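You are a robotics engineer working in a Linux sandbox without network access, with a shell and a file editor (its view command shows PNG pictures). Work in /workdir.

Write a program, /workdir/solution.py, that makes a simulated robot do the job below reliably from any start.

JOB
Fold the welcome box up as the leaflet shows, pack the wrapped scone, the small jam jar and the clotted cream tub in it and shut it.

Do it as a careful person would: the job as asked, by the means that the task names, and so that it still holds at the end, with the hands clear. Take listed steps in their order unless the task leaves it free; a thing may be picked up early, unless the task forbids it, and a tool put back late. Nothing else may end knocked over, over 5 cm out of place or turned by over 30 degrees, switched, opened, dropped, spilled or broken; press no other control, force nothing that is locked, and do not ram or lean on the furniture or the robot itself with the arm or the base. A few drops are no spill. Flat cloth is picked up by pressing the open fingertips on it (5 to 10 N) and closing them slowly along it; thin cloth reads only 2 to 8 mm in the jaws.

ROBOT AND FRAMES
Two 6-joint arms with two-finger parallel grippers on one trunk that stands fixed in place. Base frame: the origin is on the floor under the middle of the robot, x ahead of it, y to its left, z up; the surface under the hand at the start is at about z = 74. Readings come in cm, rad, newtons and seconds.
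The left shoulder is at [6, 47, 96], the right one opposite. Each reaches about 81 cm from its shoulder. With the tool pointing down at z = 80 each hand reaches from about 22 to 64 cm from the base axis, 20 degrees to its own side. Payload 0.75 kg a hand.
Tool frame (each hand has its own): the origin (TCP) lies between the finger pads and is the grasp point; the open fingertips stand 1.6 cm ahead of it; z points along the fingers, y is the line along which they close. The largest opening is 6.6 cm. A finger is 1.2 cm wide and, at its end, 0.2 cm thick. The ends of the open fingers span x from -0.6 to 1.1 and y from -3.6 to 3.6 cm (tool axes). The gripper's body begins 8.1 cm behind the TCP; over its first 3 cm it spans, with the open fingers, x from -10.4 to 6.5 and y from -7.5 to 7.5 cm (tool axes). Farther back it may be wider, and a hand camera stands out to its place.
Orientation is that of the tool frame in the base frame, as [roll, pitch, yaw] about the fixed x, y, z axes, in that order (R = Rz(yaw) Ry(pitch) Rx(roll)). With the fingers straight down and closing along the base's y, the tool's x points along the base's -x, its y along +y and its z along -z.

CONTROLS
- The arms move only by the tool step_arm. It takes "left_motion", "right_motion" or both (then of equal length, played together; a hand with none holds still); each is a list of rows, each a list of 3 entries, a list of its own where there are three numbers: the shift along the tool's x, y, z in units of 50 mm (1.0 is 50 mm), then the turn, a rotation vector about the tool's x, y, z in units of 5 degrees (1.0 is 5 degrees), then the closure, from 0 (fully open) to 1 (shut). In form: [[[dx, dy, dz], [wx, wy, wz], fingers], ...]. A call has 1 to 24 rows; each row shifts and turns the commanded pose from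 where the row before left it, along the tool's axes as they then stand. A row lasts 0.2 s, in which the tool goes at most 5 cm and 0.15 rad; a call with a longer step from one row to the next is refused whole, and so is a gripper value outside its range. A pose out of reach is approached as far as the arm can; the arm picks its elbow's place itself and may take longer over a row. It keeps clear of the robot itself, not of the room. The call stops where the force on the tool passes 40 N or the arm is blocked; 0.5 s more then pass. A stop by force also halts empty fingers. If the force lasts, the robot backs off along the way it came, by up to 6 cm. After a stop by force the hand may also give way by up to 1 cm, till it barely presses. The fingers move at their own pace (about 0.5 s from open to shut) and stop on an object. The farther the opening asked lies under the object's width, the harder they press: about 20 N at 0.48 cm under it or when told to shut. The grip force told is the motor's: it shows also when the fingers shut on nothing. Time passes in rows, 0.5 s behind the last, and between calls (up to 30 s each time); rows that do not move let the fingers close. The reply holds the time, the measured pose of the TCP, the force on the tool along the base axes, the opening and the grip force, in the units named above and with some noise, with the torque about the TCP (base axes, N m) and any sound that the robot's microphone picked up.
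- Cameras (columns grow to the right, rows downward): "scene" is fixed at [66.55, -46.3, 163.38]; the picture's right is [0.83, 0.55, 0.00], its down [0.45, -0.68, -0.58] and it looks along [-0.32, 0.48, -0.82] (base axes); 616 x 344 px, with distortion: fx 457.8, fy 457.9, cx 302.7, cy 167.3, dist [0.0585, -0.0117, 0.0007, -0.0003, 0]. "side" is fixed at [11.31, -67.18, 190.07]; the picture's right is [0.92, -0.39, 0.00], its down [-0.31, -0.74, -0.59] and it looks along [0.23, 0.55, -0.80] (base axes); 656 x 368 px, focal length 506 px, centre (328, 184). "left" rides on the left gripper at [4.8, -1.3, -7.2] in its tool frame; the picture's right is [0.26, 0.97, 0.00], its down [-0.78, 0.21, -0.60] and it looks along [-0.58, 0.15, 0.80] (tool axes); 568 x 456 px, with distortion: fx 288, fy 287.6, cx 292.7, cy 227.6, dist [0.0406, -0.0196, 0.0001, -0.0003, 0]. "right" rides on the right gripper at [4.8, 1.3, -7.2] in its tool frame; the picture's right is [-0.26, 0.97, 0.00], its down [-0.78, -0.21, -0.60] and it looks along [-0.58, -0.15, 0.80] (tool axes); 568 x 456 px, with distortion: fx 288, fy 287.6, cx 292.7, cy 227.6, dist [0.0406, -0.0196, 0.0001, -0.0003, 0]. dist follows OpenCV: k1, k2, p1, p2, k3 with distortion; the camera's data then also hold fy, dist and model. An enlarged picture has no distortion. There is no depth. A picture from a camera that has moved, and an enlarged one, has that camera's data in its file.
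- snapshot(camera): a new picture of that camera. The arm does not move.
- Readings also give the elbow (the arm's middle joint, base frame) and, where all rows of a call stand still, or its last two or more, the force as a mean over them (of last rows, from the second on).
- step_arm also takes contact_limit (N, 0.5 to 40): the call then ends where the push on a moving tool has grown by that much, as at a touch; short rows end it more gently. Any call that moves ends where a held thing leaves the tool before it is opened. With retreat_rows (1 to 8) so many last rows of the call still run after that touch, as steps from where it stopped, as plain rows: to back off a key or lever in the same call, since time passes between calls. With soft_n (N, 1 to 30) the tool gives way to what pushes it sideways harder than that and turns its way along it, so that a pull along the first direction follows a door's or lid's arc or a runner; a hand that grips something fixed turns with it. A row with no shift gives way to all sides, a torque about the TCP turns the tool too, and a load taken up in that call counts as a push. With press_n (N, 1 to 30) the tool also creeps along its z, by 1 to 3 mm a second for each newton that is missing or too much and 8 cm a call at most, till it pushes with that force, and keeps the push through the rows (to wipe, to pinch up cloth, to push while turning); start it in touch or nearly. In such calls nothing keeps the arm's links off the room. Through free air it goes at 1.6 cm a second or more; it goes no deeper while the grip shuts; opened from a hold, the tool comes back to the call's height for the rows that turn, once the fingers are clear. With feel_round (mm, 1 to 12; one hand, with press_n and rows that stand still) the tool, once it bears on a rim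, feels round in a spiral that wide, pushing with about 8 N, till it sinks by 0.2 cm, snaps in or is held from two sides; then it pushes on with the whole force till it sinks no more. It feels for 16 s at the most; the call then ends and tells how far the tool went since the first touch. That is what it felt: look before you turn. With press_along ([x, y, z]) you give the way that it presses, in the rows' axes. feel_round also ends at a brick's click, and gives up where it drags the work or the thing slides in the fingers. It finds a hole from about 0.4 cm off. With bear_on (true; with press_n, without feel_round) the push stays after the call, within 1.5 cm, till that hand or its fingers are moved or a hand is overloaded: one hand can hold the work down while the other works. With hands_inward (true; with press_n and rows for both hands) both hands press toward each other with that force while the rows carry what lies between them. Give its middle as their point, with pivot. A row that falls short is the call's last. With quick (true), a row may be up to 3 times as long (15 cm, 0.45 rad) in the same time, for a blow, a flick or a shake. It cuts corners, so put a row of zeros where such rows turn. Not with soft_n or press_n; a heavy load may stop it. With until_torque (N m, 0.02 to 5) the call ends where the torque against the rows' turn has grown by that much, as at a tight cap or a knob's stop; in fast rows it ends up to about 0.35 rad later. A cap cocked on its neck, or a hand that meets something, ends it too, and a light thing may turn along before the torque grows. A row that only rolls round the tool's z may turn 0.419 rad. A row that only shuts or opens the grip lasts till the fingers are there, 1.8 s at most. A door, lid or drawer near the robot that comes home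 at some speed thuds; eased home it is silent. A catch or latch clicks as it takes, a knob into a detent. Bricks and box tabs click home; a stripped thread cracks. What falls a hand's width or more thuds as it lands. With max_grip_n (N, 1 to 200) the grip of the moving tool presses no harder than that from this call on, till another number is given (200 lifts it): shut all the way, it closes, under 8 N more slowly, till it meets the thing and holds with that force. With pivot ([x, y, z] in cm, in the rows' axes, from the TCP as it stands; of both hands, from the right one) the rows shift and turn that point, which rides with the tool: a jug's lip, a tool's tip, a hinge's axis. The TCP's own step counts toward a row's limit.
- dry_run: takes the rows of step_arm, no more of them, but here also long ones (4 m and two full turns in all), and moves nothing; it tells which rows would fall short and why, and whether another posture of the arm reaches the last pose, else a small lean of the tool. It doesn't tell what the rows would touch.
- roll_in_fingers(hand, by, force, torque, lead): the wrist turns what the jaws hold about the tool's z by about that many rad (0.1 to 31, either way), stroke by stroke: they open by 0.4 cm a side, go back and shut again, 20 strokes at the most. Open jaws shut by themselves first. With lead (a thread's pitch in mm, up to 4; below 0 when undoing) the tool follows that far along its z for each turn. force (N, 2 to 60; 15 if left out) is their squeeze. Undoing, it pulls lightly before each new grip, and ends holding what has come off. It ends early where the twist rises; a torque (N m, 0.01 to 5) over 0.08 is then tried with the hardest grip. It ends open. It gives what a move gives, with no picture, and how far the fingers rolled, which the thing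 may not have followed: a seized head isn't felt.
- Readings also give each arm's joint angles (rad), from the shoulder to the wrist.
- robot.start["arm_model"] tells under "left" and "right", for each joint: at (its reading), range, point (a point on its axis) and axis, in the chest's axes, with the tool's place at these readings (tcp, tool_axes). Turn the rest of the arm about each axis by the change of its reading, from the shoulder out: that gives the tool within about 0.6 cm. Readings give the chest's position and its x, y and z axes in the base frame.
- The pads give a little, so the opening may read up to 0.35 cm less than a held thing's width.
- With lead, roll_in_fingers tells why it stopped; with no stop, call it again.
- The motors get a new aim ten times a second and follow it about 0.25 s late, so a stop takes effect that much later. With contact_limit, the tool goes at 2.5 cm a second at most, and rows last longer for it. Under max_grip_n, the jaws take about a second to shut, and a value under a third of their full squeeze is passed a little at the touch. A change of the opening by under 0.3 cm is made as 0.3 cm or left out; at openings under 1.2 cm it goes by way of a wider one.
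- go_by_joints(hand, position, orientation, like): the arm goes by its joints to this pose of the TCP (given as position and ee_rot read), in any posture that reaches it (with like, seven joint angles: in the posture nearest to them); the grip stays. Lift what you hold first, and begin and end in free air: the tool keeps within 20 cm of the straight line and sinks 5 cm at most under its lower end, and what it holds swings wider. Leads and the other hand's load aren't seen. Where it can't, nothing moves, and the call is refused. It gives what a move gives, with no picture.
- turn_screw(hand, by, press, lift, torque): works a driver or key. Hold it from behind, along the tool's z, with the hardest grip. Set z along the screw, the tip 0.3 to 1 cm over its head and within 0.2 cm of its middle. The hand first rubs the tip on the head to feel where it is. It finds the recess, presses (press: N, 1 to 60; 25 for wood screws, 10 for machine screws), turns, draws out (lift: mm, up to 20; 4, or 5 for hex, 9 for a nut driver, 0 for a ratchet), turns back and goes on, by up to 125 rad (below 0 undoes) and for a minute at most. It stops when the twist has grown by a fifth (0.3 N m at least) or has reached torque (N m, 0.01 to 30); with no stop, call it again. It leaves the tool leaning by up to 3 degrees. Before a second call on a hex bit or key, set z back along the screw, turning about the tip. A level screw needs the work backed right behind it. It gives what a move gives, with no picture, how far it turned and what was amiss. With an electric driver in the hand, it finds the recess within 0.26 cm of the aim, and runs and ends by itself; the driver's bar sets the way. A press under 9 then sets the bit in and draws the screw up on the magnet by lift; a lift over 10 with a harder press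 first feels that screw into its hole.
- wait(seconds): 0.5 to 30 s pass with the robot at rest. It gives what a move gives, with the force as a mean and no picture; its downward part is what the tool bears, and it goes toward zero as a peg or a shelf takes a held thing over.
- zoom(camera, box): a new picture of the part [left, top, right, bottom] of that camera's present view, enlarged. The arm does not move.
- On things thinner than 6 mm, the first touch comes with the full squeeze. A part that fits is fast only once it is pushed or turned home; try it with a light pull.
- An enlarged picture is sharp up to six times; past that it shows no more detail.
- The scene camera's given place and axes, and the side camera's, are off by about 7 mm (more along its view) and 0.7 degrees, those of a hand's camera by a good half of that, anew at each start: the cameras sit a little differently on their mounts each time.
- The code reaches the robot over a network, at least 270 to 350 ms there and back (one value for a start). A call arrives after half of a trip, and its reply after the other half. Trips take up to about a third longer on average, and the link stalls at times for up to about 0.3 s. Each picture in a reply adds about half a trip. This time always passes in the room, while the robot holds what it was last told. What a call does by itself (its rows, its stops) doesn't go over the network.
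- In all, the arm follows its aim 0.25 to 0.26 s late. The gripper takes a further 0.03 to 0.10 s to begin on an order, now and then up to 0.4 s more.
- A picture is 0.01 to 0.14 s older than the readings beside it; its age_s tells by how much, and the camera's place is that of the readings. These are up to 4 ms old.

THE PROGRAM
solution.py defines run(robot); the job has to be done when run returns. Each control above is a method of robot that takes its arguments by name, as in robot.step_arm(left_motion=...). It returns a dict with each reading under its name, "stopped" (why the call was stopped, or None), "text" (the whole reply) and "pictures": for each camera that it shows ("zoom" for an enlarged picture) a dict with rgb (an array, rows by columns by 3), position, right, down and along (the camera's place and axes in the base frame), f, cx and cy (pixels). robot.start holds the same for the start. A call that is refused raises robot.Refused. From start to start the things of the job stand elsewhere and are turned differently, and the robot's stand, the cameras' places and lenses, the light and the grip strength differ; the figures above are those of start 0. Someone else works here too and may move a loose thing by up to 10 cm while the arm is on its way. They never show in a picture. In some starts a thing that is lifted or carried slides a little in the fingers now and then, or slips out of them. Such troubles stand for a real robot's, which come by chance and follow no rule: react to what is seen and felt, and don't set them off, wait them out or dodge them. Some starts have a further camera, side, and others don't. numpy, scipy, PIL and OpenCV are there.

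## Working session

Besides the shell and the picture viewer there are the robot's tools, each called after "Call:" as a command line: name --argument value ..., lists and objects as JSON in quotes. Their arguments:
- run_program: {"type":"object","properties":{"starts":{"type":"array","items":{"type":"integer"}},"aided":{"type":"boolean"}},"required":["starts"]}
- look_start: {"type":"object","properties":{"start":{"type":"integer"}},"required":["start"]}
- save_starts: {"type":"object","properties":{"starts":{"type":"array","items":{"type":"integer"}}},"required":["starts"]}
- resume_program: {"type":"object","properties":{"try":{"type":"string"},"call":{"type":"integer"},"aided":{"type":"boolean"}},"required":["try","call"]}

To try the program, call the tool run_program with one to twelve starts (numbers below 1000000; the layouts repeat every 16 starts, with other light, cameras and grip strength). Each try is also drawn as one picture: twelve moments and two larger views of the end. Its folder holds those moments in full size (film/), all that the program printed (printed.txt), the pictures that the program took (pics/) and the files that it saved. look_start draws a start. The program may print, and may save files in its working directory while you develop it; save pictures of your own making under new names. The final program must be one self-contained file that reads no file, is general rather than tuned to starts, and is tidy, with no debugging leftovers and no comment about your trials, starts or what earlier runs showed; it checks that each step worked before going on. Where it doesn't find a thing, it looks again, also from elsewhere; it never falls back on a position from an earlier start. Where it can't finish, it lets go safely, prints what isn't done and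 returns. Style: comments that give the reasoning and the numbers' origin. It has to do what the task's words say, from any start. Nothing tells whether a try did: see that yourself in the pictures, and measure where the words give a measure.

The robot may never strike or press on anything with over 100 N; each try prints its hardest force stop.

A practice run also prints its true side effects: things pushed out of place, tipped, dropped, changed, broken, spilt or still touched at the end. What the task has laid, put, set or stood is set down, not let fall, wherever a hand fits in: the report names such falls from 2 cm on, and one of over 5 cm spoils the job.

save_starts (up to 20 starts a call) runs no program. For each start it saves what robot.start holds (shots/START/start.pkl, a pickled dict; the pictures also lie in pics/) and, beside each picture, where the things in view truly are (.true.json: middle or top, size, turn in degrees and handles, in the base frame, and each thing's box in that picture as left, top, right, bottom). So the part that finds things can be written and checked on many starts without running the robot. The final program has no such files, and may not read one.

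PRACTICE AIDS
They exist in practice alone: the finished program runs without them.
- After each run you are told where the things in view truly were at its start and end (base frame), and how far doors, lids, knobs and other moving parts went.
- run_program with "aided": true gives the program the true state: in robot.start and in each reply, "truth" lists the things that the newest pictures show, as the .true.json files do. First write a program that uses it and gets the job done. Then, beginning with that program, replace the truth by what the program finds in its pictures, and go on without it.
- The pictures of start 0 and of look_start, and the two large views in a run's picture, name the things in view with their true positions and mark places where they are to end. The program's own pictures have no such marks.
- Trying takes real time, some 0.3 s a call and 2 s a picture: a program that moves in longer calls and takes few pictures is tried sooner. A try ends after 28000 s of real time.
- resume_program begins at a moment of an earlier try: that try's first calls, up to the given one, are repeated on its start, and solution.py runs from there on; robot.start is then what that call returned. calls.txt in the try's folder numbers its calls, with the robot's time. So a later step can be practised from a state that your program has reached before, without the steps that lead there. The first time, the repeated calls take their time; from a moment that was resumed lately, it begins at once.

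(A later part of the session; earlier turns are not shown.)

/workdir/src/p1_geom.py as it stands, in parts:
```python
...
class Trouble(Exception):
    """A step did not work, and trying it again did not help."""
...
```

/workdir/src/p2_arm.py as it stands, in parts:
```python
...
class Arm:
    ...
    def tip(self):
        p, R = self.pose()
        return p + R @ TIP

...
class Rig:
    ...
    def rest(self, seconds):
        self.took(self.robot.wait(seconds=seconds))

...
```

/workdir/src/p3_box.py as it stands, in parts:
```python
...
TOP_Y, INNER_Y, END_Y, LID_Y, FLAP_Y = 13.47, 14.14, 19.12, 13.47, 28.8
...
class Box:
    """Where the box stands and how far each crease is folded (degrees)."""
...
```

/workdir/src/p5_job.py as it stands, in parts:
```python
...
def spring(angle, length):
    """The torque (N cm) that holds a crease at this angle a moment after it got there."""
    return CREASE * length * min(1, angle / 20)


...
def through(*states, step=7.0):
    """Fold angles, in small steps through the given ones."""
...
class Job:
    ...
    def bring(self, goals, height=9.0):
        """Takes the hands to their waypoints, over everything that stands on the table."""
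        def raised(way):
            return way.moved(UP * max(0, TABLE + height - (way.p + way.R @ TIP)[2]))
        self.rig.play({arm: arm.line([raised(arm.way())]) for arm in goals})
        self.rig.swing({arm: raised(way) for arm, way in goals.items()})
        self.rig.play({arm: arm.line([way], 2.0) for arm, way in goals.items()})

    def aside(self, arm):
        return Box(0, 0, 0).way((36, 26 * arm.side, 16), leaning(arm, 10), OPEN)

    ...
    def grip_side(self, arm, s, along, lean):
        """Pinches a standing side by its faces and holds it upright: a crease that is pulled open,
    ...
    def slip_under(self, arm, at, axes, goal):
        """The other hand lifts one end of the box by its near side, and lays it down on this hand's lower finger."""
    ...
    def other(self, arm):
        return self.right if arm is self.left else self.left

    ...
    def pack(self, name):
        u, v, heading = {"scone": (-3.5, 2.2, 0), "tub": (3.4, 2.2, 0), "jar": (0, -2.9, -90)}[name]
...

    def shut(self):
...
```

```bash
cd /workdir; cat src/p5_job.py
```

```text
# ---------------------------------------------------------------- the job

HOLD_N = 17.0
GRIP_Z = 1.1
# A crease's stiffness (N cm / rad for each cm of its length). Held at an angle, it comes to
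# rest at KEEP times that angle less SLACK degrees, within some seconds.
CREASE, KEEP, SLACK = 0.95, 0.623, 4.3
X, Y = np.eye(3)[:2]


def spring(angle, length):
    """The torque (N cm) that holds a crease at this angle a moment after it got there."""
    return CREASE * length * min(1, angle / 20)


def corner(axes):
    """How far the lower corner of a fingertip, 1 cm wide, lies under its middle."""
    return UP * 0.5 * abs(axes[2, 0])


def leaning(arm, away, lean_x=0.0):
    """Fingers closing across the box, the hand leant toward its own arm's side, out of the other's way."""
    return tool_axes(90 * arm.side, lean_x, away * arm.side)


def spatula(arm, heading, turn=0.0):
    """Open fingers, one over the other, leant as far as the lower one clears the table."""
    return about(UP, np.radians(turn)) @ tool_axes(heading, 0, 55 * arm.side)


def lower(axes):
    return -np.sign(axes[2, 1])


def through(*states, step=7.0):
    """Fold angles, in small steps through the given ones."""
    out = [np.array(states[0], float)]
    for a, b in zip(states, states[1:]):
        count = int(np.abs(np.subtract(b, a)).sum() / step) + 1
        out += list(np.linspace(a, b, count + 1)[1:])
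    return out


def over(xy, heading, lean, height, width=OPEN, shut=False):
    """Fingertips level on both sides of a point, the hand leant back from its heading."""
    R = about(UP, np.radians(heading)) @ tool_axes(0, -lean)
    return Way(np.array([*xy, TABLE + height]) - R @ TIP, R, width, shut=shut)


def bearing(arm, xy):
    to = np.asarray(xy) - arm.chain.points[1][:2]
    return np.degrees(np.arctan2(to[1], to[0]))


class Job:
    def __init__(self, robot):
        self.rig = Rig(robot)
        self.left, self.right = self.rig.arms
        self.box = None

    # ------------------------------------------------------------ coming, holding and going

    def bring(self, goals, height=9.0):
        """Takes the hands to their waypoints, over everything that stands on the table."""
        def raised(way):
            return way.moved(UP * max(0, TABLE + height - (way.p + way.R @ TIP)[2]))
        self.rig.play({arm: arm.line([raised(arm.way())]) for arm in goals})
        self.rig.swing({arm: raised(way) for arm, way in goals.items()})
        self.rig.play({arm: arm.line([way], 2.0) for arm, way in goals.items()})

    def aside(self, arm):
        return Box(0, 0, 0).way((36, 26 * arm.side, 16), leaning(arm, 10), OPEN)

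    def hold(self, arm, at, lean, width=OPEN):
        """Presses the box down on the table with both fingertips."""
        def tips(height, newtons=0.0):
            return self.box.touch(np.array([*at, BOARD + height]), UP, leaning(arm, lean), width, 0, newtons)
        self.bring({arm: tips(2)})
        self.rig.move(arm, tips(0), tips(0, HOLD_N), speed=0.8)
        self.look()

    def release(self, arm, by=2.0):
        way = arm.way()
        self.rig.move(arm, way.moved(0), way.moved(UP * by))

    def let_go(self, arm, wider, back):
        way = arm.way()
        wide = Way(way.p, way.R, way.width + wider)
        self.rig.move(arm, wide, wide, wide, wide.back(back))

    # ------------------------------------------------------------ moving the box

    def carry(self, arm, goal, lift=0.4):
        """Slides the gripped box to the goal."""
        start, way = self.box, arm.way()
        at, axes = start.local(way.p), start.axes.T @ way.R

        def held(f, height):
            box = Box(*(start.origin + f * (goal.origin - start.origin))[:2], start.yaw + f * (goal.yaw - start.yaw))
            return Way(box.point(at) + UP * height, box.axes @ axes, way.width, shut=True)

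        self.rig.move(arm, *[held(f, lift) for f in np.linspace(0, 1, 5)], held(1, 0), speed=1.2)
        self.box = Box(*goal.origin[:2], goal.yaw, start.folds)

    def tip_of(self, arm, finger):
        p, R = arm.pose()
        return self.box.local(p + R @ (TIP + (0, finger * self.rig.opening(arm) / 2, 0)))

    def grip_ear(self, s):
        """Pinches a flat back ear across its width, one fingertip in the slit beside the back wall.
        The slit is too narrow to aim at. So the fingers are set as a gauge, the outer one nudges
        the ear's edge, and the inner one, which is then over the slit, is let down."""
        arm = self.left
        for width in (4.83, 4.88, 4.78) * 2:
            def outer(x, z, tilt, newtons=0):
                return self.box.way((s * x, 9.6, z), tool_axes(-90 * s, s * tilt), width, 1, -UP * newtons)
            self.bring({arm: outer(14.3, 1, 5)})
            self.rig.move(arm, outer(14.3, 0, 5), outer(14.3, 0, 5, 4), speed=0.4)
            floor = self.tip_of(arm, 1)[2]
            self.rig.move(arm, outer(14.3, floor + 0.2, 5), outer(13.4, floor + 0.12, 5), speed=0.3)
            x = s * self.tip_of(arm, 1)[0] - 0.3
            self.rig.move(arm, outer(x, floor, 5), outer(x, floor, 5, 3), outer(x, floor, 0, 6), speed=0.2)
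            if self.tip_of(arm, -1)[2] < floor + 0.22 and abs(self.rig.squeeze(arm, 12) - 4.67) < 0.15:
                self.box = Box(*self.box.point((self.tip_of(arm, 1)[0] - s * 13.59, 0, 0))[:2], self.box.yaw, self.box.folds)
                return
            say(self, 'missed', arm, 1)
            self.release(arm)
            self.look()
        raise Trouble("the flat box could not be gripped")

    def grip_side(self, arm, s, along, lean):
        """Pinches a standing side by its faces and holds it upright: a crease that is pulled open,
        if only by the box's weight, stays open."""
        name = NEAR_FAR[s] + " side"

        def pinch(angle, width, shut=False):
            return self.box.way(self.box.but(**{name: angle}).on(name, (s * 11.5, along, BOARD / 2)),
                                leaning(arm, lean, s * (90 - angle)), width, shut=shut)

        way = pinch(self.box.folds[name], 3.0)
        self.bring({arm: way.back(4.0)})
        self.rig.move(arm, way, speed=1.5)
        width = self.rig.squeeze(arm, 12)
        self.rig.move(arm, pinch(90, width, True), speed=1.0)
        return width

    # ------------------------------------------------------------ folding

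    def tilt_side(self, s):
        """Turns the gripped ear, and the side with it, about the side's crease; the table holds the base level."""
        way, pivot = self.left.way(), self.box.point((s * SIDE_X, 0, AXIS_Z))
        ways = []
        for angle in np.arange(0, 51, 5):
            turn = about(self.box.axes @ Y, -s * np.radians(angle))
            ways.append(Way(pivot + turn @ (way.p - pivot) + UP * 0.2 * min(1, angle / 20), turn @ way.R, way.width, shut=True))
        self.rig.move(self.left, *ways, speed=0.6)
        self.rig.rest(4)
        self.rig.move(self.left, *ways[:4:-1], speed=1.2)
        self.let_go(self.left, 0.6, 3.0)

    def sweep_ways(self, panel, edge, axes, start, end, length):
        """Waypoints that fold a raised panel with the inner face of an open finger, 1 cm beyond its edge."""
        _, _, crease, out = PANELS[panel]
        out = np.array([*out, 0.0])
        finger, radius = np.sign(axes[:, 1] @ out), (np.array(edge) - crease) @ out[:2]
        slope = np.degrees(np.arctan2(-axes[:, 2] @ out, -axes[2, 2])) + 4
        flat, ways = np.array([*edge, 0.0]), []
        for a in np.linspace(start, end, int((end - start) / 7) + 2):
            along, across = cosd(a) * out + sind(a) * UP, cosd(a) * UP - sind(a) * out
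            b = max(a, 90 - slope)
            at = self.box.but(**{panel: a}).on(panel, flat) - 1.0 * (cosd(b) * out + sind(b) * UP)
            at[2] = max(at[2], 0.4 + corner(axes)[2])
            torque = spring(a, length) * min(1, (a - start) / 25)
            ways.append(self.box.way(at, axes, OPEN, finger, across * torque / (radius - 0.6) - 2 * along * (a < 70)))
        return [ways[0].moved(self.box.axes @ out * 1.5)] + ways

    def push_through(self, arm, ways, speed=0.5, waits=0, talk=0, **options):
        """Pushes through the waypoints while the other hand holds the box down. Both arms yield
        by about 0.3 cm a newton: the holding one leans against the push, and what both still
        give is measured and made up for."""
        holder, lag = self.other(arm), np.zeros(3)
        start, hold = holder.tip(), holder.push
        n = 4 if talk else 6
        for part in [ways[k:k + n] for k in range(0, len(ways), n)] + [ways[-1:]] * waits:
            shift = (holder.tip() - start) * (1, 1, 0) + lag
            steps = arm.line([Way(way.p + shift, way.R, way.width, way.push) for way in part], speed)
            self.rig.play({arm: steps, holder: [(holder.q, holder.closure, hold - push * (1, 1, 0))
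                                                for _, _, push in steps]}, **options)
            if len(part) == 1:
                self.rig.rest(1.5)
            lag += 0.6 * (part[-1].p + (holder.tip() - start) * (1, 1, 0) - arm.pose()[0])
            lag /= max(1, np.linalg.norm(lag) / 0.7)
            if talk: say(self, 'g%.0f' % (self.rig.reply[arm.name + '_grip_force']), arm, 1)
        say(self, 'pushed %s' % np.round(lag, 1), arm, lower(ways[-1].R))
        return hold

    def sweep(self, arm, ways, waits=3, back=10):
        self.retreat(arm, ways, self.push_through(arm, ways, waits=waits), back)

    def retreat(self, arm, ways, hold, back=10):
        holder, away = self.other(arm), [way.moved(0) for way in ways[:-back:-2]]
        steps = arm.line(away + [away[-1].moved(UP * 3)], 2.0)
        self.rig.play({arm: steps, holder: [(holder.q, holder.closure, hold)]})

    def fold_side(self, s):
        """From 140 degrees on, the ears' lower corners meet the base. It takes some 80 N cm to get past that."""
        arm, name, axes = self.left, NEAR_FAR[s] + " side", leaning(self.left, 22)
        self.hold(self.right, (-2 * s, -2), 33)
        ways = self.sweep_ways(name, (13.78 * s, 2.5), axes, self.box.folds[name], 138, 15.6)
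        self.bring({arm: ways[0]})
        start, finger = self.right.tip(), np.sign(s * axes[0, 1])
        hold = self.push_through(arm, ways)
        for newtons in np.arange(13, 31, 2.5):
            tip = self.tip_of(arm, finger) - (self.right.tip() - start) @ self.box.axes * (1, 1, 0) - corner(axes)
            inward, up = SIDE_X - s * tip[0], tip[2] - AXIS_Z
            angle = 180 - np.degrees(np.arctan2(up, inward) - AXIS_Z / np.hypot(up, inward))
            say(self, 'press %.0f %.1f' % (newtons, angle), arm, finger)
            if angle > 152.5:
                break
            last, down = arm.way(), self.box.axes @ (-s * 0.25 * X - UP)
            self.rig.play({arm: arm.line([Way(last.p + 0.12 * (down - s * 0.3 * self.box.axes @ X), last.R, OPEN, down * newtons)]),
                           self.right: [(self.right.q, self.right.closure, hold - down * (1, 1, 0) * newtons * 0.5)]})
        self.rig.rest(6)
        say(self, 'held', arm, finger)
        self.retreat(arm, ways, hold)
        self.release(self.right)

    def ear_ways(self, arm, s, e, end=150):
        """The ear is pushed by the outer finger, which goes round it: first its face, then its edge, then its back."""
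        name, ways = f"{NEAR_FAR[s]} {FRONT_BACK[e]} ear", []
        start = self.box.folds[name]
        for a, in through((start - 25,), (end,), step=10):
            at, normal = self.box.but(**{name: a, NEAR_FAR[s] + " side": 90}).outside(name, (s * 10.9, e * (EAR_Y + 4.4)))
            axes = leaning(arm, np.interp(a, (0, 60), (0, 33)), -s * 26 * max(0, -cosd(a)))
            ways.append(self.box.touch(at, normal, axes, np.interp(a, (0, 70), (OPEN, 1.5)), np.sign(s * axes[0, 1]), 0.7 * (a > start)))
        return ways

    def fold_ear(self, s, e):
        """The other hand holds the side upright, for the ear's push would lean it in at first and out later."""
        arm, holder = (self.left, self.right) if e > 0 else (self.right, self.left)
        self.bring({arm: self.aside(arm)})
        self.grip_side(holder, s, -3.0 * e, 22)
        self.look()
        goal = Box(37.7 - 1.8 * s, 3, 0)
        if np.linalg.norm(goal.origin - self.box.origin) > 1.2 or abs(self.box.yaw) > 3:
            self.carry(holder, goal)
        self.bear_down(holder)
        ways = self.ear_ways(arm, s, e)
        self.bring({arm: ways[0]})
        self.sweep(arm, ways, 2, 8)
        self.let_go(holder, 2.5, 4)

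    def bear_down(self, arm, newtons=10):
        way = arm.way()
        self.rig.move(arm, Way(way.p, way.R, way.width, -UP * newtons, True))
        self.look()

    def slip_under(self, arm, at, axes, goal):
        """The other hand lifts one end of the box by its near side, and lays it down on this hand's lower finger."""
        holder = self.other(arm)
        self.grip_side(holder, -1, -2.0 if holder is self.left else 5.8, 15)
        self.carry(holder, goal)
        self.look()
        down, way = holder.way(), self.box.way((*at, 0.6), axes, OPEN, lower(axes))
        end = np.sign(at[1])
        pivot, tip_up = self.box.point((0, -end * WALL_Y, 0)), about(self.box.axes @ X, end * np.radians(11))
        self.rig.move(holder, Way(pivot + tip_up @ (down.p - pivot) + UP * 0.3, tip_up @ down.R, down.width, shut=True), speed=1.5)
        self.bring({arm: way.moved(-4.5 * unit(way.R[:, 2] * (1, 1, 0)))})
        self.rig.settle(arm)
        self.rig.move(arm, way, speed=1.5)
        say(self, 'under', arm, lower(axes)); self.rig.robot.snapshot(camera=arm.name) if type(self.rig.robot._r).__name__ != 'Sim' else 0
        self.rig.move(holder, down.moved(0), speed=1.0)
        self.let_go(holder, 2.5, 4)

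    def other(self, arm):
        return self.right if arm is self.left else self.left

    def lever(self, arm, panel, flat, axes, names, states, newtons):
        """Waypoints at which the lower fingertip pushes a panel's outside through these fold angles."""
        ways = []
        for state in states:
            at, normal = self.box.but(**dict(zip(names, state))).outside(panel, flat)
            at[2] = max(at[2], 0.6)
            ways.append(self.box.touch(at, normal, axes, OPEN, lower(axes), newtons(*state)))
        return ways

    def raise_front(self):
        """Pushed at its end, the front would fold at its first crease only. So the inner wall is
        pinched and turned up, which bends the front into a hook, and then the wall is raised."""
        arm, flat = self.right, (2.8, -(INNER_Y + 2.8))

        def pinch(front, inner, width, shut=False, pull=0):
            at = self.box.but(front=front, top=6, inner=inner).on("inner", (*flat, BOARD / 2))
            axes = tool_axes(0, 0, front + 6 + inner - 90)
            return self.box.way(at, axes, width, 0 if shut else lower(spatula(arm, 0)), -Y * pull, shut)

        self.slip_under(arm, flat, spatula(arm, 0), Box(37.5, -6, 0))
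        self.hold(self.left, (-2.3, 1.5), 28, 4.0)
        self.rig.move(arm, pinch(19, 10, OPEN), pinch(19, 10, 1.3), speed=0.8)
        width = self.rig.squeeze(arm, 20)
        say(self, 'pinched', arm)
        self.rig.move(arm, *[pinch(*state, width, True, 3) for state in through((19, 10), (8, 98))], speed=0.5)
        self.rig.rest(5)
        say(self, 'hook', arm)
        self.rig.move(arm, *[pinch(*state, width, True) for state in through((8, 98), (52, 57))], speed=0.5)
        self.rig.rest(4)
        say(self, 'wall', arm)
        self.rig.move(arm, pinch(36, 57, width, True), speed=1.0)
        self.let_go(arm, 2.5, 4)

    def roll_front(self):
        """One fingertip, which does not slip, brings the wall up and the hook over the ears. Then the fingers shut on both walls."""
        arm, now, u, ways = self.right, self.box.folds, 2.0, []
        for front, top, inner, lean, width in through((now["front"] - 5, now["top"], now["inner"] - 5, 28, 5.4), (52, 6, 78, 25, 5.4), (83, 8, 86, 20, 5.4),
                                                      (87, 35, 90, 10, 5.4), (88, 60, 90, 3, 3.3), (90, 90, 90, 0, 1.3), step=5):
            at = self.box.but(front=front, top=top, inner=inner).outside("inner", (u, -(INNER_Y + 3.6)))[0]
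            ways.append(self.box.way(at, tool_axes(0, 0, -lean), width, 1))
        self.bring({arm: ways[0].moved(-2 * self.box.axes @ Y)}, 13)
        self.rig.move(arm, ways[0], speed=1.0)
        self.push_through(arm, ways, max_grip_n=30, talk=1)
        self.rig.squeeze(arm, 20)
        say(self, 'squeezed', arm, 1)

    def seat_front(self):
        """The pinch leaves the wall's top slanting, with the tabs over their slots. The other hand presses them home."""
        left, right = self.left, self.right

        def ridge(z, newtons=0):
            return self.box.way((-6.8, -7.6, z), leaning(left, 20, -15), 0.0, 0, -UP * newtons)

        self.release(left, 6)
        self.rig.move(left, ridge(8.5))
        self.rig.settle(left)
        way = right.way()
        self.rig.move(left, ridge(5.9), ridge(5.8, 10), speed=0.6)
        self.rig.move(right, *[Way(way.p, way.R, 1.2)] * 3)
        self.rig.heard = ""
        for newtons in (14, 18, 22, 26, 30, 34):
            self.rig.move(left, ridge(5.7, newtons), speed=0.4)
            self.rig.rest(1.5)
            say(self, 'N%d' % newtons, left)
            if "click" in self.rig.heard:
                break
        self.rig.move(right, *[Way(way.p, way.R, OPEN)] * 3)
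        self.release(left, 3)
        self.bring({left: self.aside(left), right: self.aside(right)})

    def fold_wing(self, s):
        arm, name = self.left, NEAR_FAR[s] + " wing"
        axes, flat = spatula(arm, 90 + 90 * s, -10 * s), (s * (WING_X + 3.2), 24.6)
        self.slip_under(arm, flat, axes, Box(36.5 - 2 * s, -11, 0))
        self.hold(self.right, (-1.5 * s, 20), 30)
        self.sweep(arm, self.lever(arm, name, flat, axes, (name,), through((10,), (158,)), lambda a: spring(a, 14) / 3.2))
        self.release(self.right)

    def fold_flap(self):
        arm, axes, flat = self.left, spatula(self.left, 0), (0, FLAP_Y + 2.9)
        self.slip_under(arm, flat, axes, Box(36.5, -11, 0))
        self.hold(self.right, (0, 18.5), 30)
        self.sweep(arm, self.lever(arm, "flap", flat, axes, ("flap",), through((10,), (165,)), lambda a: spring(a, 15.4) / 2.9))
        self.release(self.right)

    def raise_lid(self):
        arm, axes, flat = self.left, spatula(self.left, 0), (0, FLAP_Y - 2.0)
        self.slip_under(arm, flat, axes, Box(36.5, -11, 0))
        self.hold(self.right, (0, 0), 33)
        self.sweep(arm, self.lever(arm, "lid", flat, axes, ("back", "lid"), through((1, 1), (62, 44), step=5), lambda a, b: spring(b, 16.4) / 13))
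        self.release(self.right)

    def pick(self, arm, name, lean):
        at = self.items[name]
        way = over(at, bearing(arm, at), lean, GRIP_Z)
        self.bring({arm: way.moved(UP * 4)})
        self.rig.settle(arm)
        self.rig.move(arm, way, speed=1.0)
        return self.rig.squeeze(arm, 4)

    def put(self, arm, xy, heading, lean, floor, over_all):
        way = over(xy, heading, lean, floor + GRIP_Z + 0.15, arm.width, True)
        now = arm.way()
        self.rig.move(arm, Way(now.p + UP * over_all, now.R, now.width, shut=True), speed=1.5)
        self.rig.move(arm, Way(way.p + UP * over_all, way.R, way.width, shut=True), speed=2.5)
        self.rig.settle(arm)
        self.rig.move(arm, way, speed=0.8)
        wide = Way(way.p, way.R, min(OPEN, way.width + 1.0))
        self.rig.move(arm, wide, wide, wide, wide.moved(UP * over_all), speed=1.5)

    def pack(self, name):
        u, v, heading = {"scone": (-3.5, 2.2, 0), "tub": (3.4, 2.2, 0), "jar": (0, -2.9, -90)}[name]
        say(self, '%s %.2f' % (name, self.pick(self.right, name, 20)))
        self.put(self.right, self.box.point((u, v, 0))[:2], self.box.yaw + heading, 20, BOARD, 7)

    def shut(self):
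        left, right, flat = self.left, self.right, (0, FLAP_Y - 2.5)

        def ridge(z, newtons=0):
            return self.box.way((3.0, -7.85, z), tool_axes(0, 0, -30), 0.0, 0, -UP * newtons)

        self.bring({right: ridge(7.5)}, 10)
        self.rig.settle(right)
        self.rig.move(right, ridge(5.6), ridge(5.6, 12), speed=0.8)
        self.look()
        now, ways = self.box.folds, []
        for back, lid in through((now["back"] - 6, now["lid"]), (88, 8), (90, 40), (90, 90), step=4):
            at, normal = self.box.but(back=back, lid=lid).outside("lid", flat)
            ways.append(self.box.touch(at, normal, leaning(left, np.interp(back + lid, (100, 180), (60, 25))), 0.0, 0, 1.0))
        self.bring({left: ways[0].moved(3 * self.box.axes @ Y)}, 25)
        self.push_through(left, ways, talk=1, speed=0.8)
        mark(self, 'down')
        for newtons in (4, 8, 14, 20):
            self.rig.move(left, Way(ways[-1].p, ways[-1].R, 0.0, -UP * newtons))
            self.rig.rest(2)
            say(self, 'N%d' % newtons, left)
        self.release(left, 5)
        self.release(right, 3)
        self.bring({left: self.aside(left), right: self.aside(right)}, 12)
```

```bash
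cd /workdir; cat dev/real.py dev/body.py dev/build.py; cat /tmp/end.py /tmp/g.py /tmp/r
```

```text
# ---------------------------------------------------------------- dev only
import pickle, base64
OFFSETS = {5: ([.58, .55, -.01, -1.97, -.62, -.9], [-1.13, .52, -.6, 1.6, 1.73, -4.96]),
           13: ([.47, .49, -.48, -1.7, .25, -1.92], [.14, -.42, .34, -.07, -.44, 1.75])}
NAMES = {'left side': 'near side', 'right side': 'far side', 'front wall': 'front', 'wall top': 'top', 'inner wall': 'inner',
         'back wall': 'back', 'lid': 'lid', 'lid flap': 'flap', 'left lid wing': 'near wing', 'right lid wing': 'far wing',
         'left front ear': 'near front ear', 'left back ear': 'near back ear', 'right front ear': 'far front ear', 'right back ear': 'far back ear'}
SHORT = {v: ''.join(w[0] for w in v.split()) if ' ' in v else v for v in NAMES.values()}


class Counted:
    def __init__(self, robot, n=0):
        self._r, self.n, self.start, self.Refused, self.truth, self.fresh = robot, n, robot.start, robot.Refused, {}, set()
        self.note(robot.start)

    def note(self, r):
        if 'truth' in r:
            self.fresh = set()
            for t in r['truth']:
                k = t['name'].replace('welcome box ', ''); k = NAMES.get(k, k)
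                self.truth[k] = t; self.fresh.add(k)
        for line in r.get('text', '').split('\n'):
            if any(w in line.lower() for w in ('sound', 'click', 'thud', 'heard')): print('   SOUND', line[:150])
        if r.get('stopped'): print('   STOP', r['stopped'])

    def __getattr__(self, name):
        f = getattr(self._r, name)
        def call(**kw):
            self.n += 1
            r = f(**kw); self.note(r); return r
        return call


def true_box(robot):
    if type(robot._r).__name__ == 'Sim': return robot._r.box()
    T = robot.truth; b = T['welcome box']; a = np.radians(b['yaw']); s = 0; w = 0
    for k, loc in (('near side', -8.65), ('far side', 8.65), ('front', -8.17j), ('back', 8.17j)):
        if k in robot.fresh: s += (complex(*T[k]['pivot'][:2]) - complex(*b['centre'][:2])) * np.conj(loc)
    if abs(s) > 200: a = (a + np.angle(s)) / 2
    return Box(*b['centre'][:2], np.degrees(a), {k: T[k]['now'] for k in SHORT if k in T})


def say(job, tag, arm=None, finger=0):
    robot = job.rig.robot; b = true_box(robot); t = ''
    if arm is not None:
        p, R = arm.pose(); F = job.rig.reply.get(arm.name + '_wrist_force', [0, 0, 0])
        t = 'tip%s F%s w%.2f' % (np.round(b.local(p + R @ (TIP + [0, finger * job.rig.opening(arm) / 2, 0])), 2).tolist(), np.round(F @ b.axes).astype(int).tolist(), job.rig.opening(arm))
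    sim = type(robot._r).__name__ == 'Sim'
    print(tag, t, 'box(%.1f %.1f %.1f %s)' % (*b.origin[:2], b.yaw, '' if sim else 't%s' % robot.truth['welcome box']['tilt']),
          ' '.join('%s%s%.0f' % (SHORT[k], '=' if sim or k in robot.fresh else '~', v) for k, v in b.folds.items() if abs(v) > 1.6 and not any(h in k for h in getattr(job, 'hide', ()))))


def mark(job, tag):
    robot = job.rig.robot
    if type(robot._r).__name__ == 'Sim':
        robot._r.label = tag; return
    job.rig.robot = None
    blob = pickle.dumps((robot.n, robot.truth, to_plain(job)))
    job.rig.robot = robot
    open('state_%s.pkl' % tag, 'wb').write(blob)
    print('[%s call %d t=%.0f]' % (tag, robot.n, job.rig.reply['time_s']))


def to_plain(x, memo=None):
    memo = {} if memo is None else memo
    if type(x).__name__ in globals() and isinstance(globals()[type(x).__name__], type) and hasattr(x, '__dict__') and not isinstance(x, Rotation):
        if id(x) in memo: return ('@ref', id(x))
        memo[id(x)] = 1
        return ('@obj', id(x), type(x).__name__, to_plain(x.__dict__, memo))
    if isinstance(x, dict): return {k: to_plain(v, memo) for k, v in x.items() if k not in ('pictures', 'rgb', 'truth')}
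    if isinstance(x, (list, tuple)): return type(x)(to_plain(v, memo) for v in x)
    return x


def from_plain(x, memo=None):
    memo = {} if memo is None else memo
    if isinstance(x, tuple) and x and isinstance(x[0], str) and x[0] == '@ref': return memo[x[1]]
    if isinstance(x, tuple) and x and isinstance(x[0], str) and x[0] == '@obj':
        o = memo[x[1]] = object.__new__(globals()[x[2]]); o.__dict__.update(from_plain(x[3], memo)); return o
    if isinstance(x, dict): return {k: from_plain(v, memo) for k, v in x.items()}
    if isinstance(x, (list, tuple)): return type(x)(from_plain(v, memo) for v in x)
    return x


def begin(robot, start=5):
    if type(robot).__name__ != 'Sim': TIP[2] = 1.35
    if STATE:
        n, truth, plain = pickle.loads(base64.b64decode(STATE)); job = from_plain(plain)
        job.rig.robot = Counted(robot, n); job.rig.robot.truth = truth | job.rig.robot.truth
        return job
    job = Job(Counted(robot))
    if type(robot).__name__ != 'Sim' and start in OFFSETS:
        job.rig.left.zero, job.rig.right.zero = np.radians(OFFSETS[start])
    return job


def true_look(job, *a, **k):
    job.box = true_box(job.rig.robot)
    T = job.rig.robot.truth
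    job.items = {k: np.array(T[n]['centre'][:2]) for k, n in (('scone', 'wrapped scone'), ('jar', 'small jam jar'), ('tub', 'clotted cream tub')) if n in T}
    return job.box


def probe(job, arm, ways):
    p0, R0 = arm.aim; rows = []
    for w in ways:
        q, _ = arm.solve(w, arm.posture(w) if arm.posture(w) is not None else arm.q); p, R = arm.chain.pose(q)
        rows.append([(R0.T @ (p - p0) / 5).tolist(), np.degrees(to_vector(R0.T @ R) / 5).tolist(), 1 - w.width / OPEN]); p0, R0 = p, R
    return job.rig.robot.dry_run(**{arm.name + '_motion': rows})

Job.look = true_look
STEPS = []
def step(f): STEPS.append(f); return f
def shift(j, arm, s, goal):
    j.bring({j.other(arm): j.aside(j.other(arm))})
    j.grip_side(arm, s, 2, 15); j.carry(arm, goal); j.let_go(arm, 2.5, 4); j.look()
def lift(j, s, goal):
    for k in range(4):
        try:
            j.grip_ear(s); say(j, 'gripped', j.left, 1); say(j, 'gripped', j.left, -1)
            if goal and np.linalg.norm(goal.origin - j.box.origin) > 1: j.carry(j.left, goal); j.look(); say(j, 'carried', j.left, 1)
            j.tilt_side(s); j.look(); return
        except Stopped:
            j.left.width = 5.0; j.let_go(j.left, 0.5, 3); j.look()
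@step
def park(j):
    for name, to in (('jar', (54.5, -25)), ('tub', (54.5, -16))):
        if name in j.items: print(name, j.pick(j.right, name, 10)); j.put(j.right, to, bearing(j.right, to), 10, 0, 4)
    j.bring({j.right: j.aside(j.right)})
@step
def near(j):
    lift(j, -1, Box(39, 5, 0)); j.fold_side(-1)
@step
def far(j):
    shift(j, j.left, -1, Box(35.5, 5, 0))
    lift(j, 1, None); j.fold_side(1)
@step
def fears(j):
    j.fold_ear(1,-1); j.look(); j.fold_ear(1,1)
@step
def bears(j):
    j.fold_ear(-1,1); j.look(); j.fold_ear(-1,-1)
@step
def front(j):
    j.bring({j.right: j.aside(j.right)}); j.raise_front()
@step
def roll(j):
    j.hide = ('back ear',)
    j.roll_front()
@step
def seat(j):
    j.seat_front()
@step
def nwing(j):
    j.hide = ('ear', 'side')
    j.fold_wing(-1)
@step
def fwing(j):
    j.fold_wing(1)
@step
def flap(j):
    j.fold_flap()
@step
def lid(j):
    j.raise_lid()
@step
def pack(j):
    j.bring({j.right: j.aside(j.right)})
    for name in ('scone', 'tub', 'jar'): j.look(); j.pack(name)
@step
def shut(j):
    w = j.left.way(); j.rig.move(j.left, w.moved(Y * 10)); j.rig.rest(4); j.look(); j.shut()
def run(robot):
    j = begin(robot); names = [f.__name__ for f in STEPS]
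    for f in STEPS[names.index(FIRST or getattr(j, 'at', names[0])):]:
        true_look(j); j.at = f.__name__; mark(j, j.at); f(j); say(j, 'END ' + j.at)
        if j.at == LAST: j.at = (names + ['next'])[names.index(LAST) + 1]; return mark(j, j.at)
    j.at = 'next'; mark(j, 'next')
"""usage: build.py body.py [try_dir tag]  -> solution.py (dev)"""
import sys,glob,base64,pickle,os
os.chdir('/workdir')
def source(body,state=''):
    s=''.join(open(f).read() for f in sorted(glob.glob('src/p[1-8]*.py')))
    return s+open('dev/real.py').read()+'\nSTATE = %r\nLAST = %r\nFIRST = %r\n'%(state,os.environ.get('TO'),os.environ.get('FROM'))+open(body).read()
if __name__=='__main__':
    state=''
    if len(sys.argv)>2:
        d=glob.glob('runs/'+sys.argv[2]+'*')[0]; blob=open(f'{d}/state_{sys.argv[3]}.pkl','rb').read(); state=base64.b64encode(blob).decode()
        print('resume',os.path.basename(d),'call',pickle.loads(blob)[0])
    s=source(sys.argv[1],state); compile(s,'solution.py','exec'); open('solution.py','w').write(s)
import cv2,sys,glob
a=cv2.imread(glob.glob('/workdir/runs/%s*/film.png'%sys.argv[1])[0]); cv2.imwrite('/tmp/b.png',a[600:])
import sys,pickle; sys.path.insert(0,'/workdir/dev'); from go import *
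s=go('dev/body.py',mu=float(sys.argv[1])); s.report(1.2)
for k,l in enumerate(sys.argv[2:]):
    s.sheet(l,views=((-20,20),),n=12,t=(0.35,1),centre=np.array([0,14 if l in('nwing','fwing','flap','lid') else -6,3])); import shutil; shutil.copy('/tmp/a.png','/tmp/s_%s.png'%l)
#!/bin/sh
cd /workdir; PYTHONPATH=$PYTHONPATH:/workdir/dev exec python3 "$@"
```

```bash
cd /workdir; cut -c1-230 runs/061_start5/printed.txt | tail -45; python3 - <<'E'
import json,glob
f=sorted(glob.glob('/workdir/shots/5/pics/*scene*.true.json'))[0]
for t in json.load(open(f)) if isinstance(json.load(open(f)),list) else json.load(open(f))['things']:
    if any(k in t['name'] for k in ('lid','goal','inner')) or t['name']=='welcome box': print(t)
E
```

```text
[fwing call 296 t=610]
under tip[11.41, 25.07, 0.66] F[-10, 4, 5] w6.59 box(34.6 -11.8 0.0 t9) front~90 top=93 inner=86 back=-2
pushed [ 0.4 -0.   0.3] tip[5.94, 24.59, 2.46] F[-2, 1, -1] w6.58 box(34.5 -11.7 -1.3 t0) front~90 top=93 inner=86 fw=144
END fwing  box(34.5 -11.6 -1.2 t0) front~90 top=93 inner=86 fw=88
[flap call 328 t=670]
under tip[-0.12, 32.0, 0.58] F[-8, 4, 5] w6.59 box(36.5 -11.5 -0.1 t9) front=90 top=93 inner=86 back=-4 lid=-2 fw=86
pushed [0.2 0.1 0.3] tip[-0.24, 26.24, 1.05] F[-3, 3, -1] w6.58 box(36.7 -11.2 -0.7 t0) front~90 top=93 inner=86 flap=165 fw=86
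END flap  box(36.7 -11.2 -0.7 t0) front~90 top=93 inner=86 flap=99 fw=86
[lid call 360 t=731]
under tip[-0.68, 27.59, 0.38] F[-7, 5, 6] w6.59 box(36.5 -11.9 -0.8 t9) front~90 top=93 inner=86 back=-4 lid=-3 flap=104 fw=86
pushed [0.1 0.1 0.6] tip[0.0, 7.23, 17.7] F[3, -3, -5] w6.60 box(36.6 -11.4 -0.8 t0) front~90 top=93 inner=86 back=88 lid=8 flap=99 fw=86
END lid  box(36.7 -11.4 -0.7 t0) front~90 top=93 inner=86 back=60 lid=3 flap=99 fw=86
[pack call 392 t=795]
scone 5.46  box(36.7 -11.7 -0.7 t0) front~90 top=93 inner=86 back=59 lid=2 flap=99 fw=86
tub 4.96  box(36.6 -11.6 -1.0 t0) front~90 top=93 inner=86 back=38 flap=99 fw=86
jar 3.98  box(36.6 -11.6 -1.0 t0) front~90 top=93 inner=86 back=38 flap=99 fw=86
END pack  box(36.6 -11.6 -1.0 t0) front~90 top=93 inner=86 back=38 flap=99 fw=86
[shut call 427 t=868]
g20 tip[0.02, 21.83, 12.05] F[-1, 2, -8] w0.00 box(36.6 -11.6 -1.0 t0) front~90 top=93 inner=86 back=44 flap=99 fw=86
g20 tip[-0.01, 18.55, 15.1] F[-1, 2, -8] w0.00 box(36.6 -11.6 -1.0 t0) front~90 top=93 inner=86 back=57 flap=99 fw=86
g19 tip[-0.0, 14.29, 17.22] F[-8, 7, 2] w0.00 box(36.6 -11.6 -1.0 t0) front~90 top=93 inner=86 back=71 lid=3 flap=99 fw=86
g20 tip[-0.02, 9.9, 18.28] F[-8, 9, 2] w0.00 box(36.6 -11.6 -1.0 t0) front~90 top=93 inner=86 back=83 lid=5 flap=99 fw=86
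g19 tip[0.03, 5.63, 17.85] F[-7, 11, 3] w0.00 box(36.6 -11.5 -1.0 t0) front~90 top=93 inner=86 back=90 lid=13 flap=99 fw=86
g19 tip[0.19, 2.29, 16.71] F[-9, 12, 1] w0.00 box(36.6 -11.5 -1.0 t0) front~90 top=93 inner=86 back=90 lid=28 flap=99 fw=86
g20 tip[0.24, -0.51, 15.59] F[-12, 20, 6] w0.00 box(36.6 -11.6 -1.1 t3) front~90 top=93 inner=86 back=91 lid=40 flap=99 fw=85
g19 tip[0.22, -3.57, 16.65] F[-17, 29, 21] w0.00 box(36.8 -11.8 -1.0 t14) front~90 top=93 inner=86 back=91 lid=40 flap=105 fw=81
Traceback (most recent call last):
  File "solution.py", line 1006, in run
    true_look(j); j.at = f.__name__; mark(j, j.at); f(j); say(j, 'END ' + j.at)
                                                    ~^^^
  File "solution.py", line 1002, in shut
    w = j.left.way(); j.rig.move(j.left, w.moved(Y * 10)); j.rig.rest(4); j.look(); j.shut()
                                                                                    ~~~~~~^^
  File "solution.py", line 816, in shut
    self.push_through(left, ways, talk=1, speed=0.8)
    ~~~~~~~~~~~~~~~~~^^^^^^^^^^^^^^^^^^^^^^^^^^^^^^^
  File "solution.py", line 594, in push_through
    steps = arm.line([Way(way.p + shift, way.R, way.width, way.push) for way in part], speed)
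  File "solution.py", line 209, in line
    raise Trouble(f"the {self.name} hand cannot reach {np.round(way.p).tolist()}")
<run_path>.Trouble: the left hand cannot reach [37.0, -16.0, 84.0]
{'name': 'welcome box', 'centre': [44.8, 3.0, 74.1], 'size': [17.3, 16.3, 0.3], 'yaw': -6.0, 'tilt': 0, 'foot_top_z': [74.0, 74.3], 'box': [261, 168, 341, 218]}
{'name': 'welcome box inner wall', 'centre': [43.0, -13.6, 74.1], 'handles': [[42.8, -15.4, 74.1]], 'moves': 'turns', 'axis': [-0.99, 0.11, 0.0], 'pivot': [43.3, -11.0, 74.1], 'now': -0.0, 'shut_open': [90.0, 0.0], 'box': [298, 149, 353, 171]}
{'name': 'welcome box left lid wing', 'centre': [37.0, 25.5, 74.1], 'handles': [[35.5, 26.9, 74.1]], 'moves': 'turns', 'axis': [0.11, 0.99, 0.0], 'pivot': [39.0, 24.9, 74.1], 'now': 0.0, 'shut_open': [90.0, 0.0], 'box': [280, 232, 313, 273]}
{'name': 'welcome box lid', 'centre': [47.2, 24.0, 74.1], 'moves': 'turns', 'axis': [0.99, -0.11, 0.0], 'pivot': [46.3, 16.4, 74.1], 'now': 0.0, 'shut_open': [90.0, 0.0], 'box': [219, 212, 307, 274]}
```

```bash
cd /workdir; python3 - <<'E'
s=open('src/p5_job.py').read()
s=s.replace("through((10,), (158,)), lambda a: spring(a, 14) / 3.2))","through((10,), (168,)), lambda a: spring(a, 14) / 3.2 + 5 * max(0, (a - 120) / 50)))")
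s=s.replace("""            shift = (holder.tip() - start) * (1, 1, 0) + lag
""","""            moved = (holder.tip() - start) * (1, 1, 0)
            if np.linalg.norm(moved) > 1.5:
                raise Trouble("the box slid away")
            shift = moved + lag
""")
open('src/p5_job.py','w').write(s)
s=open('dev/body.py').read()
s=s.replace("""    j.bring({j.right: j.aside(j.right)})
    for name in ('scone', 'tub', 'jar'): j.look(); j.pack(name)""","""    j.bring({j.right: j.aside(j.right)})
    for name in ('scone', 'tub', 'jar')[:0]: j.look(); j.pack(name)""")
s=s.replace("j.rig.rest(4); j.look(); j.shut()","j.rig.rest(4); j.look(); j.hide = ('ear', 'front', 'top', 'inner'); j.shut()")
open('dev/body.py','w').write(s)
E
FROM=fwing python3 dev/build.py dev/body.py 060 fwing
```

```text
resume 060_start5 call 296
```

Call:
resume_program --try "060_start5" --call 296 --aided true

```text
start 5: the program crashed; ended at 840 s after 115 calls; force stops 0; side effects: cream tea box roll is still touched; cream tea box lid is still touched; cream tea box flap is still touched; picture: runs/062_start5/film.png
truly, at the start (base frame, cm): welcome box middle [44.8, 3.0, 74.1], turned -6.0 degrees; wrapped scone middle [61.6, -16.2, 75.5], turned 135.0 degrees; welcome box inside top [44.8, 3.2, 74.3], turned -6.0 degrees; small jam jar middle [44.7, -21.6, 75.6], turned 63.0 degrees; clotted cream tub middle [38.3, -30.2, 75.3], turned -17.0 degrees; welcome box left side middle [33.6, 4.3, 74.1], turned to -0.0 degrees (shut 90.0, open 0.0); welcome box left back ear middle [34.8, 15.0, 74.1], turned to 0.0 degrees (shut 90.0, open 0.0); welcome box back wall middle [46.0, 13.8, 74.1], turned to -0.0 degrees (shut 90.0, open 0.0); welcome box left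 front ear middle [32.4, -6.4, 74.1], turned to -0.0 degrees (shut 90.0, open 0.0); welcome box front wall middle [43.6, -7.7, 74.1], turned to -0.0 degrees (shut 90.0, open 0.0); welcome box inner wall middle [43.0, -13.6, 74.1], turned to -0.0 degrees (shut 90.0, open 0.0); welcome box left lid wing middle [37.0, 25.5, 74.1], turned to 0.0 degrees (shut 90.0, open 0.0); welcome box wall top middle [43.3, -10.7, 74.1], turned to -0.0 degrees (shut 90.0, open 0.0); welcome box lid middle [47.2, 24.0, 74.1], turned to 0.0 degrees (shut 90.0, open 0.0); welcome box right side middle [56.1, 1.8, 74.1], turned to -0.0 degrees (shut 90.0, open 0.0); welcome box right back ear middle [57.2, 12.5, 74.1], turned to 0.0 degrees (shut 90.0, open 0.0)
truly, at the end (base frame, cm): welcome box middle [36.6, -11.5, 74.2], turned -1.0 degrees; wrapped scone middle [61.6, -16.2, 75.5], turned 135.0 degrees; welcome box inside top [36.6, -11.3, 74.3], turned -1.0 degrees; small jam jar middle [54.7, -24.9, 75.6], turned 53.0 degrees; clotted cream tub middle [54.3, -15.9, 75.3], turned -12.0 degrees; welcome box wall top middle [36.5, -19.3, 79.4], turned to 92.8 degrees (shut 90.0, open 0.0); welcome box lid middle [36.6, -10.2, 82.9], turned to 62.8 degrees (shut 90.0, open 0.0); welcome box lid flap middle [36.5, -18.2, 84.4], turned to 86.2 degrees (shut 90.0, open 0.0); welcome box front wall middle [36.5, -19.7, 76.8], turned to 89.7 degrees (shut 90.0, open 0.0); welcome box inner wall middle [36.5, -19.0, 76.8], turned to 86.4 degrees (shut 90.0, open 0.0); welcome box right lid wing middle [44.6, -11.5, 81.2], turned to 94.2 degrees (shut 90.0, open 0.0); welcome box left lid wing middle [28.7, -11.4, 81.2], turned to 97.4 degrees (shut 90.0, open 0.0); welcome box right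 side middle [45.2, -11.6, 76.8], turned to 90.5 degrees (shut 90.0, open 0.0); welcome box left side middle [28.0, -11.4, 76.8], turned to 91.1 degrees (shut 90.0, open 0.0); welcome box back wall middle [36.7, -3.4, 76.8], turned to 90.5 degrees (shut 90.0, open 0.0); welcome box right back ear middle [42.4, -3.8, 76.8], turned to 90.0 degrees (shut 90.0, open 0.0)
truly, parts that move: welcome box left side turns from 90 (shut) to 0 (open) degrees: -0 at the start, -0 to 91.4 on the way, 91.1 at the end; welcome box left back ear turns from 90 (shut) to 0 (open) degrees: 0 at the start, 0 to 90 on the way, 90 at the end; welcome box back wall turns from 90 (shut) to 0 (open) degrees: -0 at the start, -9.2 to 90.5 on the way, 90.5 at the end; welcome box left front ear turns from 90 (shut) to 0 (open) degrees: -0 at the start, -0 to -0 on the way, -0 at the end; welcome box front wall turns from 90 (shut) to 0 (open) degrees: -0 at the start, -0 to 89.7 on the way, 89.7 at the end; welcome box inner wall turns from 90 (shut) to 0 (open) degrees: -0 at the start, -0 to 86.4 on the way, 86.4 at the end; welcome box left lid wing turns from 90 (shut) to 0 (open) degrees: 0 at the start, 0 to 97.5 on the way, 97.4 at the end; welcome box wall top turns from 90 (shut) to 0 (open) degrees: -0 at the start, -0 to 92.9 on the way, 92.8 at the end
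, 5, 6] w6.59 box(36.4 -11.8 0.0 t9) front~90 top=93 inner=86 back=-4 lid=-3 flap=80 fw=94
pushed [-0.1  0.   0.3] tip[-0.01, 7.1, 17.78] F[-3, 5, -1] w6.60 box(36.6 -11.4 -0.8 t0) front~90 top=93 inner=86 back=88 lid=9 flap=80 fw=94
END lid  box(36.6 -11.4 -0.8 t0) front~90 top=93 inner=86 back=61 lid=3 flap=80 fw=94
[pack call 391 t=794]
END pack  box(36.6 -11.5 -0.8 t0) front~90 top=93 inner=86 back=61 lid=3 flap=80 fw=94
[shut call 394 t=798]
g20 tip[-0.12, 21.45, 12.48] F[-1, 2, -8] w0.00 box(36.6 -11.5 -0.8 t0) back=46 flap=81 fs=90 fw=94
g20 tip[0.01, 17.96, 15.44] F[-1, 1, -7] w0.00 box(36.6 -11.5 -0.8 t0) back=59 flap=81 fs=90 fw=94
g20 tip[-0.05, 13.51, 17.66] F[-8, 7, 2] w0.00 box(36.6 -11.5 -0.8 t0) back=73 lid=4 flap=81 fs=90 fw=94
g20 tip[-0.03, 8.74, 18.27] F[-8, 9, 2] w0.00 box(36.6 -11.5 -0.8 t0) back=86 lid=6 flap=81 fs=90 fw=94
g19 tip[-0.05, 4.87, 17.59] F[-8, 11, 2] w0.00 box(36.6 -11.5 -0.8 t0) back=90 lid=17 flap=81 fs=90 fw=94
g19 tip[0.07, 1.66, 16.3] F[-10, 13, 1] w0.00 box(36.6 -11.5 -0.8 t0) back=90 lid=32 flap=81 fs=90 fw=94
g20 tip[0.06, -1.09, 14.0] F[-6, 11, 2] w0.00 box(36.6 -11.5 -0.8 t0) back=90 lid=48 flap=81 fs=90 fw=94
g20 tip[0.09, -3.0, 11.4] F[-13, 20, 1] w0.00 box(36.6 -11.5 -0.8 t0) back=90 lid=63 flap=86 fs=90 fw=94
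Traceback (most recent call last):
  File "solution.py", line 1009, in run
    true_look(j); j.at = f.__name__; mark(j, j.at); f(j); say(j, 'END ' + j.at)
                                                    ~^^^
  File "solution.py", line 1005, in shut
    w = j.left.way(); j.rig.move(j.left, w.moved(Y * 10)); j.rig.rest(4); j.look(); j.hide = ('ear', 'front', 'top', 'inner'); j.shut()
                                                                                                                               ~~~~~~^^
  File "solution.py", line 819, in shut
    self.push_through(left, ways, talk=1, speed=0.8)
    ~~~~~~~~~~~~~~~~~^^^^^^^^^^^^^^^^^^^^^^^^^^^^^^^
  File "solution.py", line 597, in push_through
    steps = arm.line([Way(way.p + shift, way.R, way.width, way.push) for way in part], speed)
  File "solution.py", line 209, in line
    raise Trouble(f"the {self.name} hand cannot reach {np.round(way.p).tolist()}")
<run_path>.Trouble: the left hand cannot reach [36.0, -15.0, 83.0]
```

```bash
cd /workdir; cut -c1-200 runs/062_start5/printed.txt | head -12; python3 /tmp/end.py 062
```

```text
[fwing call 296 t=610]
under tip[11.4, 25.34, 0.65] F[-10, 5, 4] w6.59 box(34.6 -11.9 -0.2 t9) front~90 top=93 inner=86 back=-2
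pushed [ 0.4 -0.1  0.6] tip[4.74, 24.9, 1.03] F[9, -4, -5] w6.56 box(34.3 -11.9 -2.8 t0) front=90 top=93 inner=86 fw=169
END fwing  box(34.3 -11.8 -2.8 t0) front=90 top=93 inner=86 fw=100
[flap call 327 t=670]
under tip[-0.05, 31.89, 0.59] F[-8, 3, 7] w6.59 box(36.5 -11.7 -0.1 t9) front=90 top=93 inner=86 back=-4 lid=-3 fw=94
pushed [ 0.2 -0.   0.3] tip[-0.17, 26.12, 1.03] F[7, -3, -3] w6.56 box(36.5 -11.5 -0.8 t0) front~90 top=93 inner=86 flap=165 fw=94
END flap  box(36.5 -11.5 -0.8 t0) front~90 top=93 inner=86 flap=99 fw=94
[lid call 359 t=730]
under tip[0.22, 27.49, 0.53] F[-7, 5, 6] w6.59 box(36.4 -11.8 0.0 t9) front~90 top=93 inner=86 back=-4 lid=-3 flap=80 fw=94
pushed [-0.1  0.   0.3] tip[-0.01, 7.1, 17.78] F[-3, 5, -1] w6.60 box(36.6 -11.4 -0.8 t0) front~90 top=93 inner=86 back=88 lid=9 flap=80 fw=94
END lid  box(36.6 -11.4 -0.8 t0) front~90 top=93 inner=86 back=61 lid=3 flap=80 fw=94
```

```bash
cd /workdir; python3 - <<'E'
s=open('src/p5_job.py').read()
s=s.replace("""        holder = self.other(arm)
        self.grip_side(holder, -1, -2.0""","""        holder = self.other(arm)
        self.bring({arm: self.aside(arm)})
        self.grip_side(holder, -1, -2.0""")
s=s.replace("""(0, FLAP_Y - 2.0)
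        self.slip_under(arm, flat, axes, Box(36.5, -11, 0))""","""(0, FLAP_Y - 2.0)
        self.slip_under(arm, flat, axes, Box(36.5, -2, 0))""")
s=s.replace("(36, 26 * arm.side, 16), leaning","(36, 30 * arm.side, 20), leaning")
open('src/p5_job.py','w').write(s)
E
FROM=lid python3 dev/build.py dev/body.py 062 lid
```

```text
resume 062_start5 call 359
```

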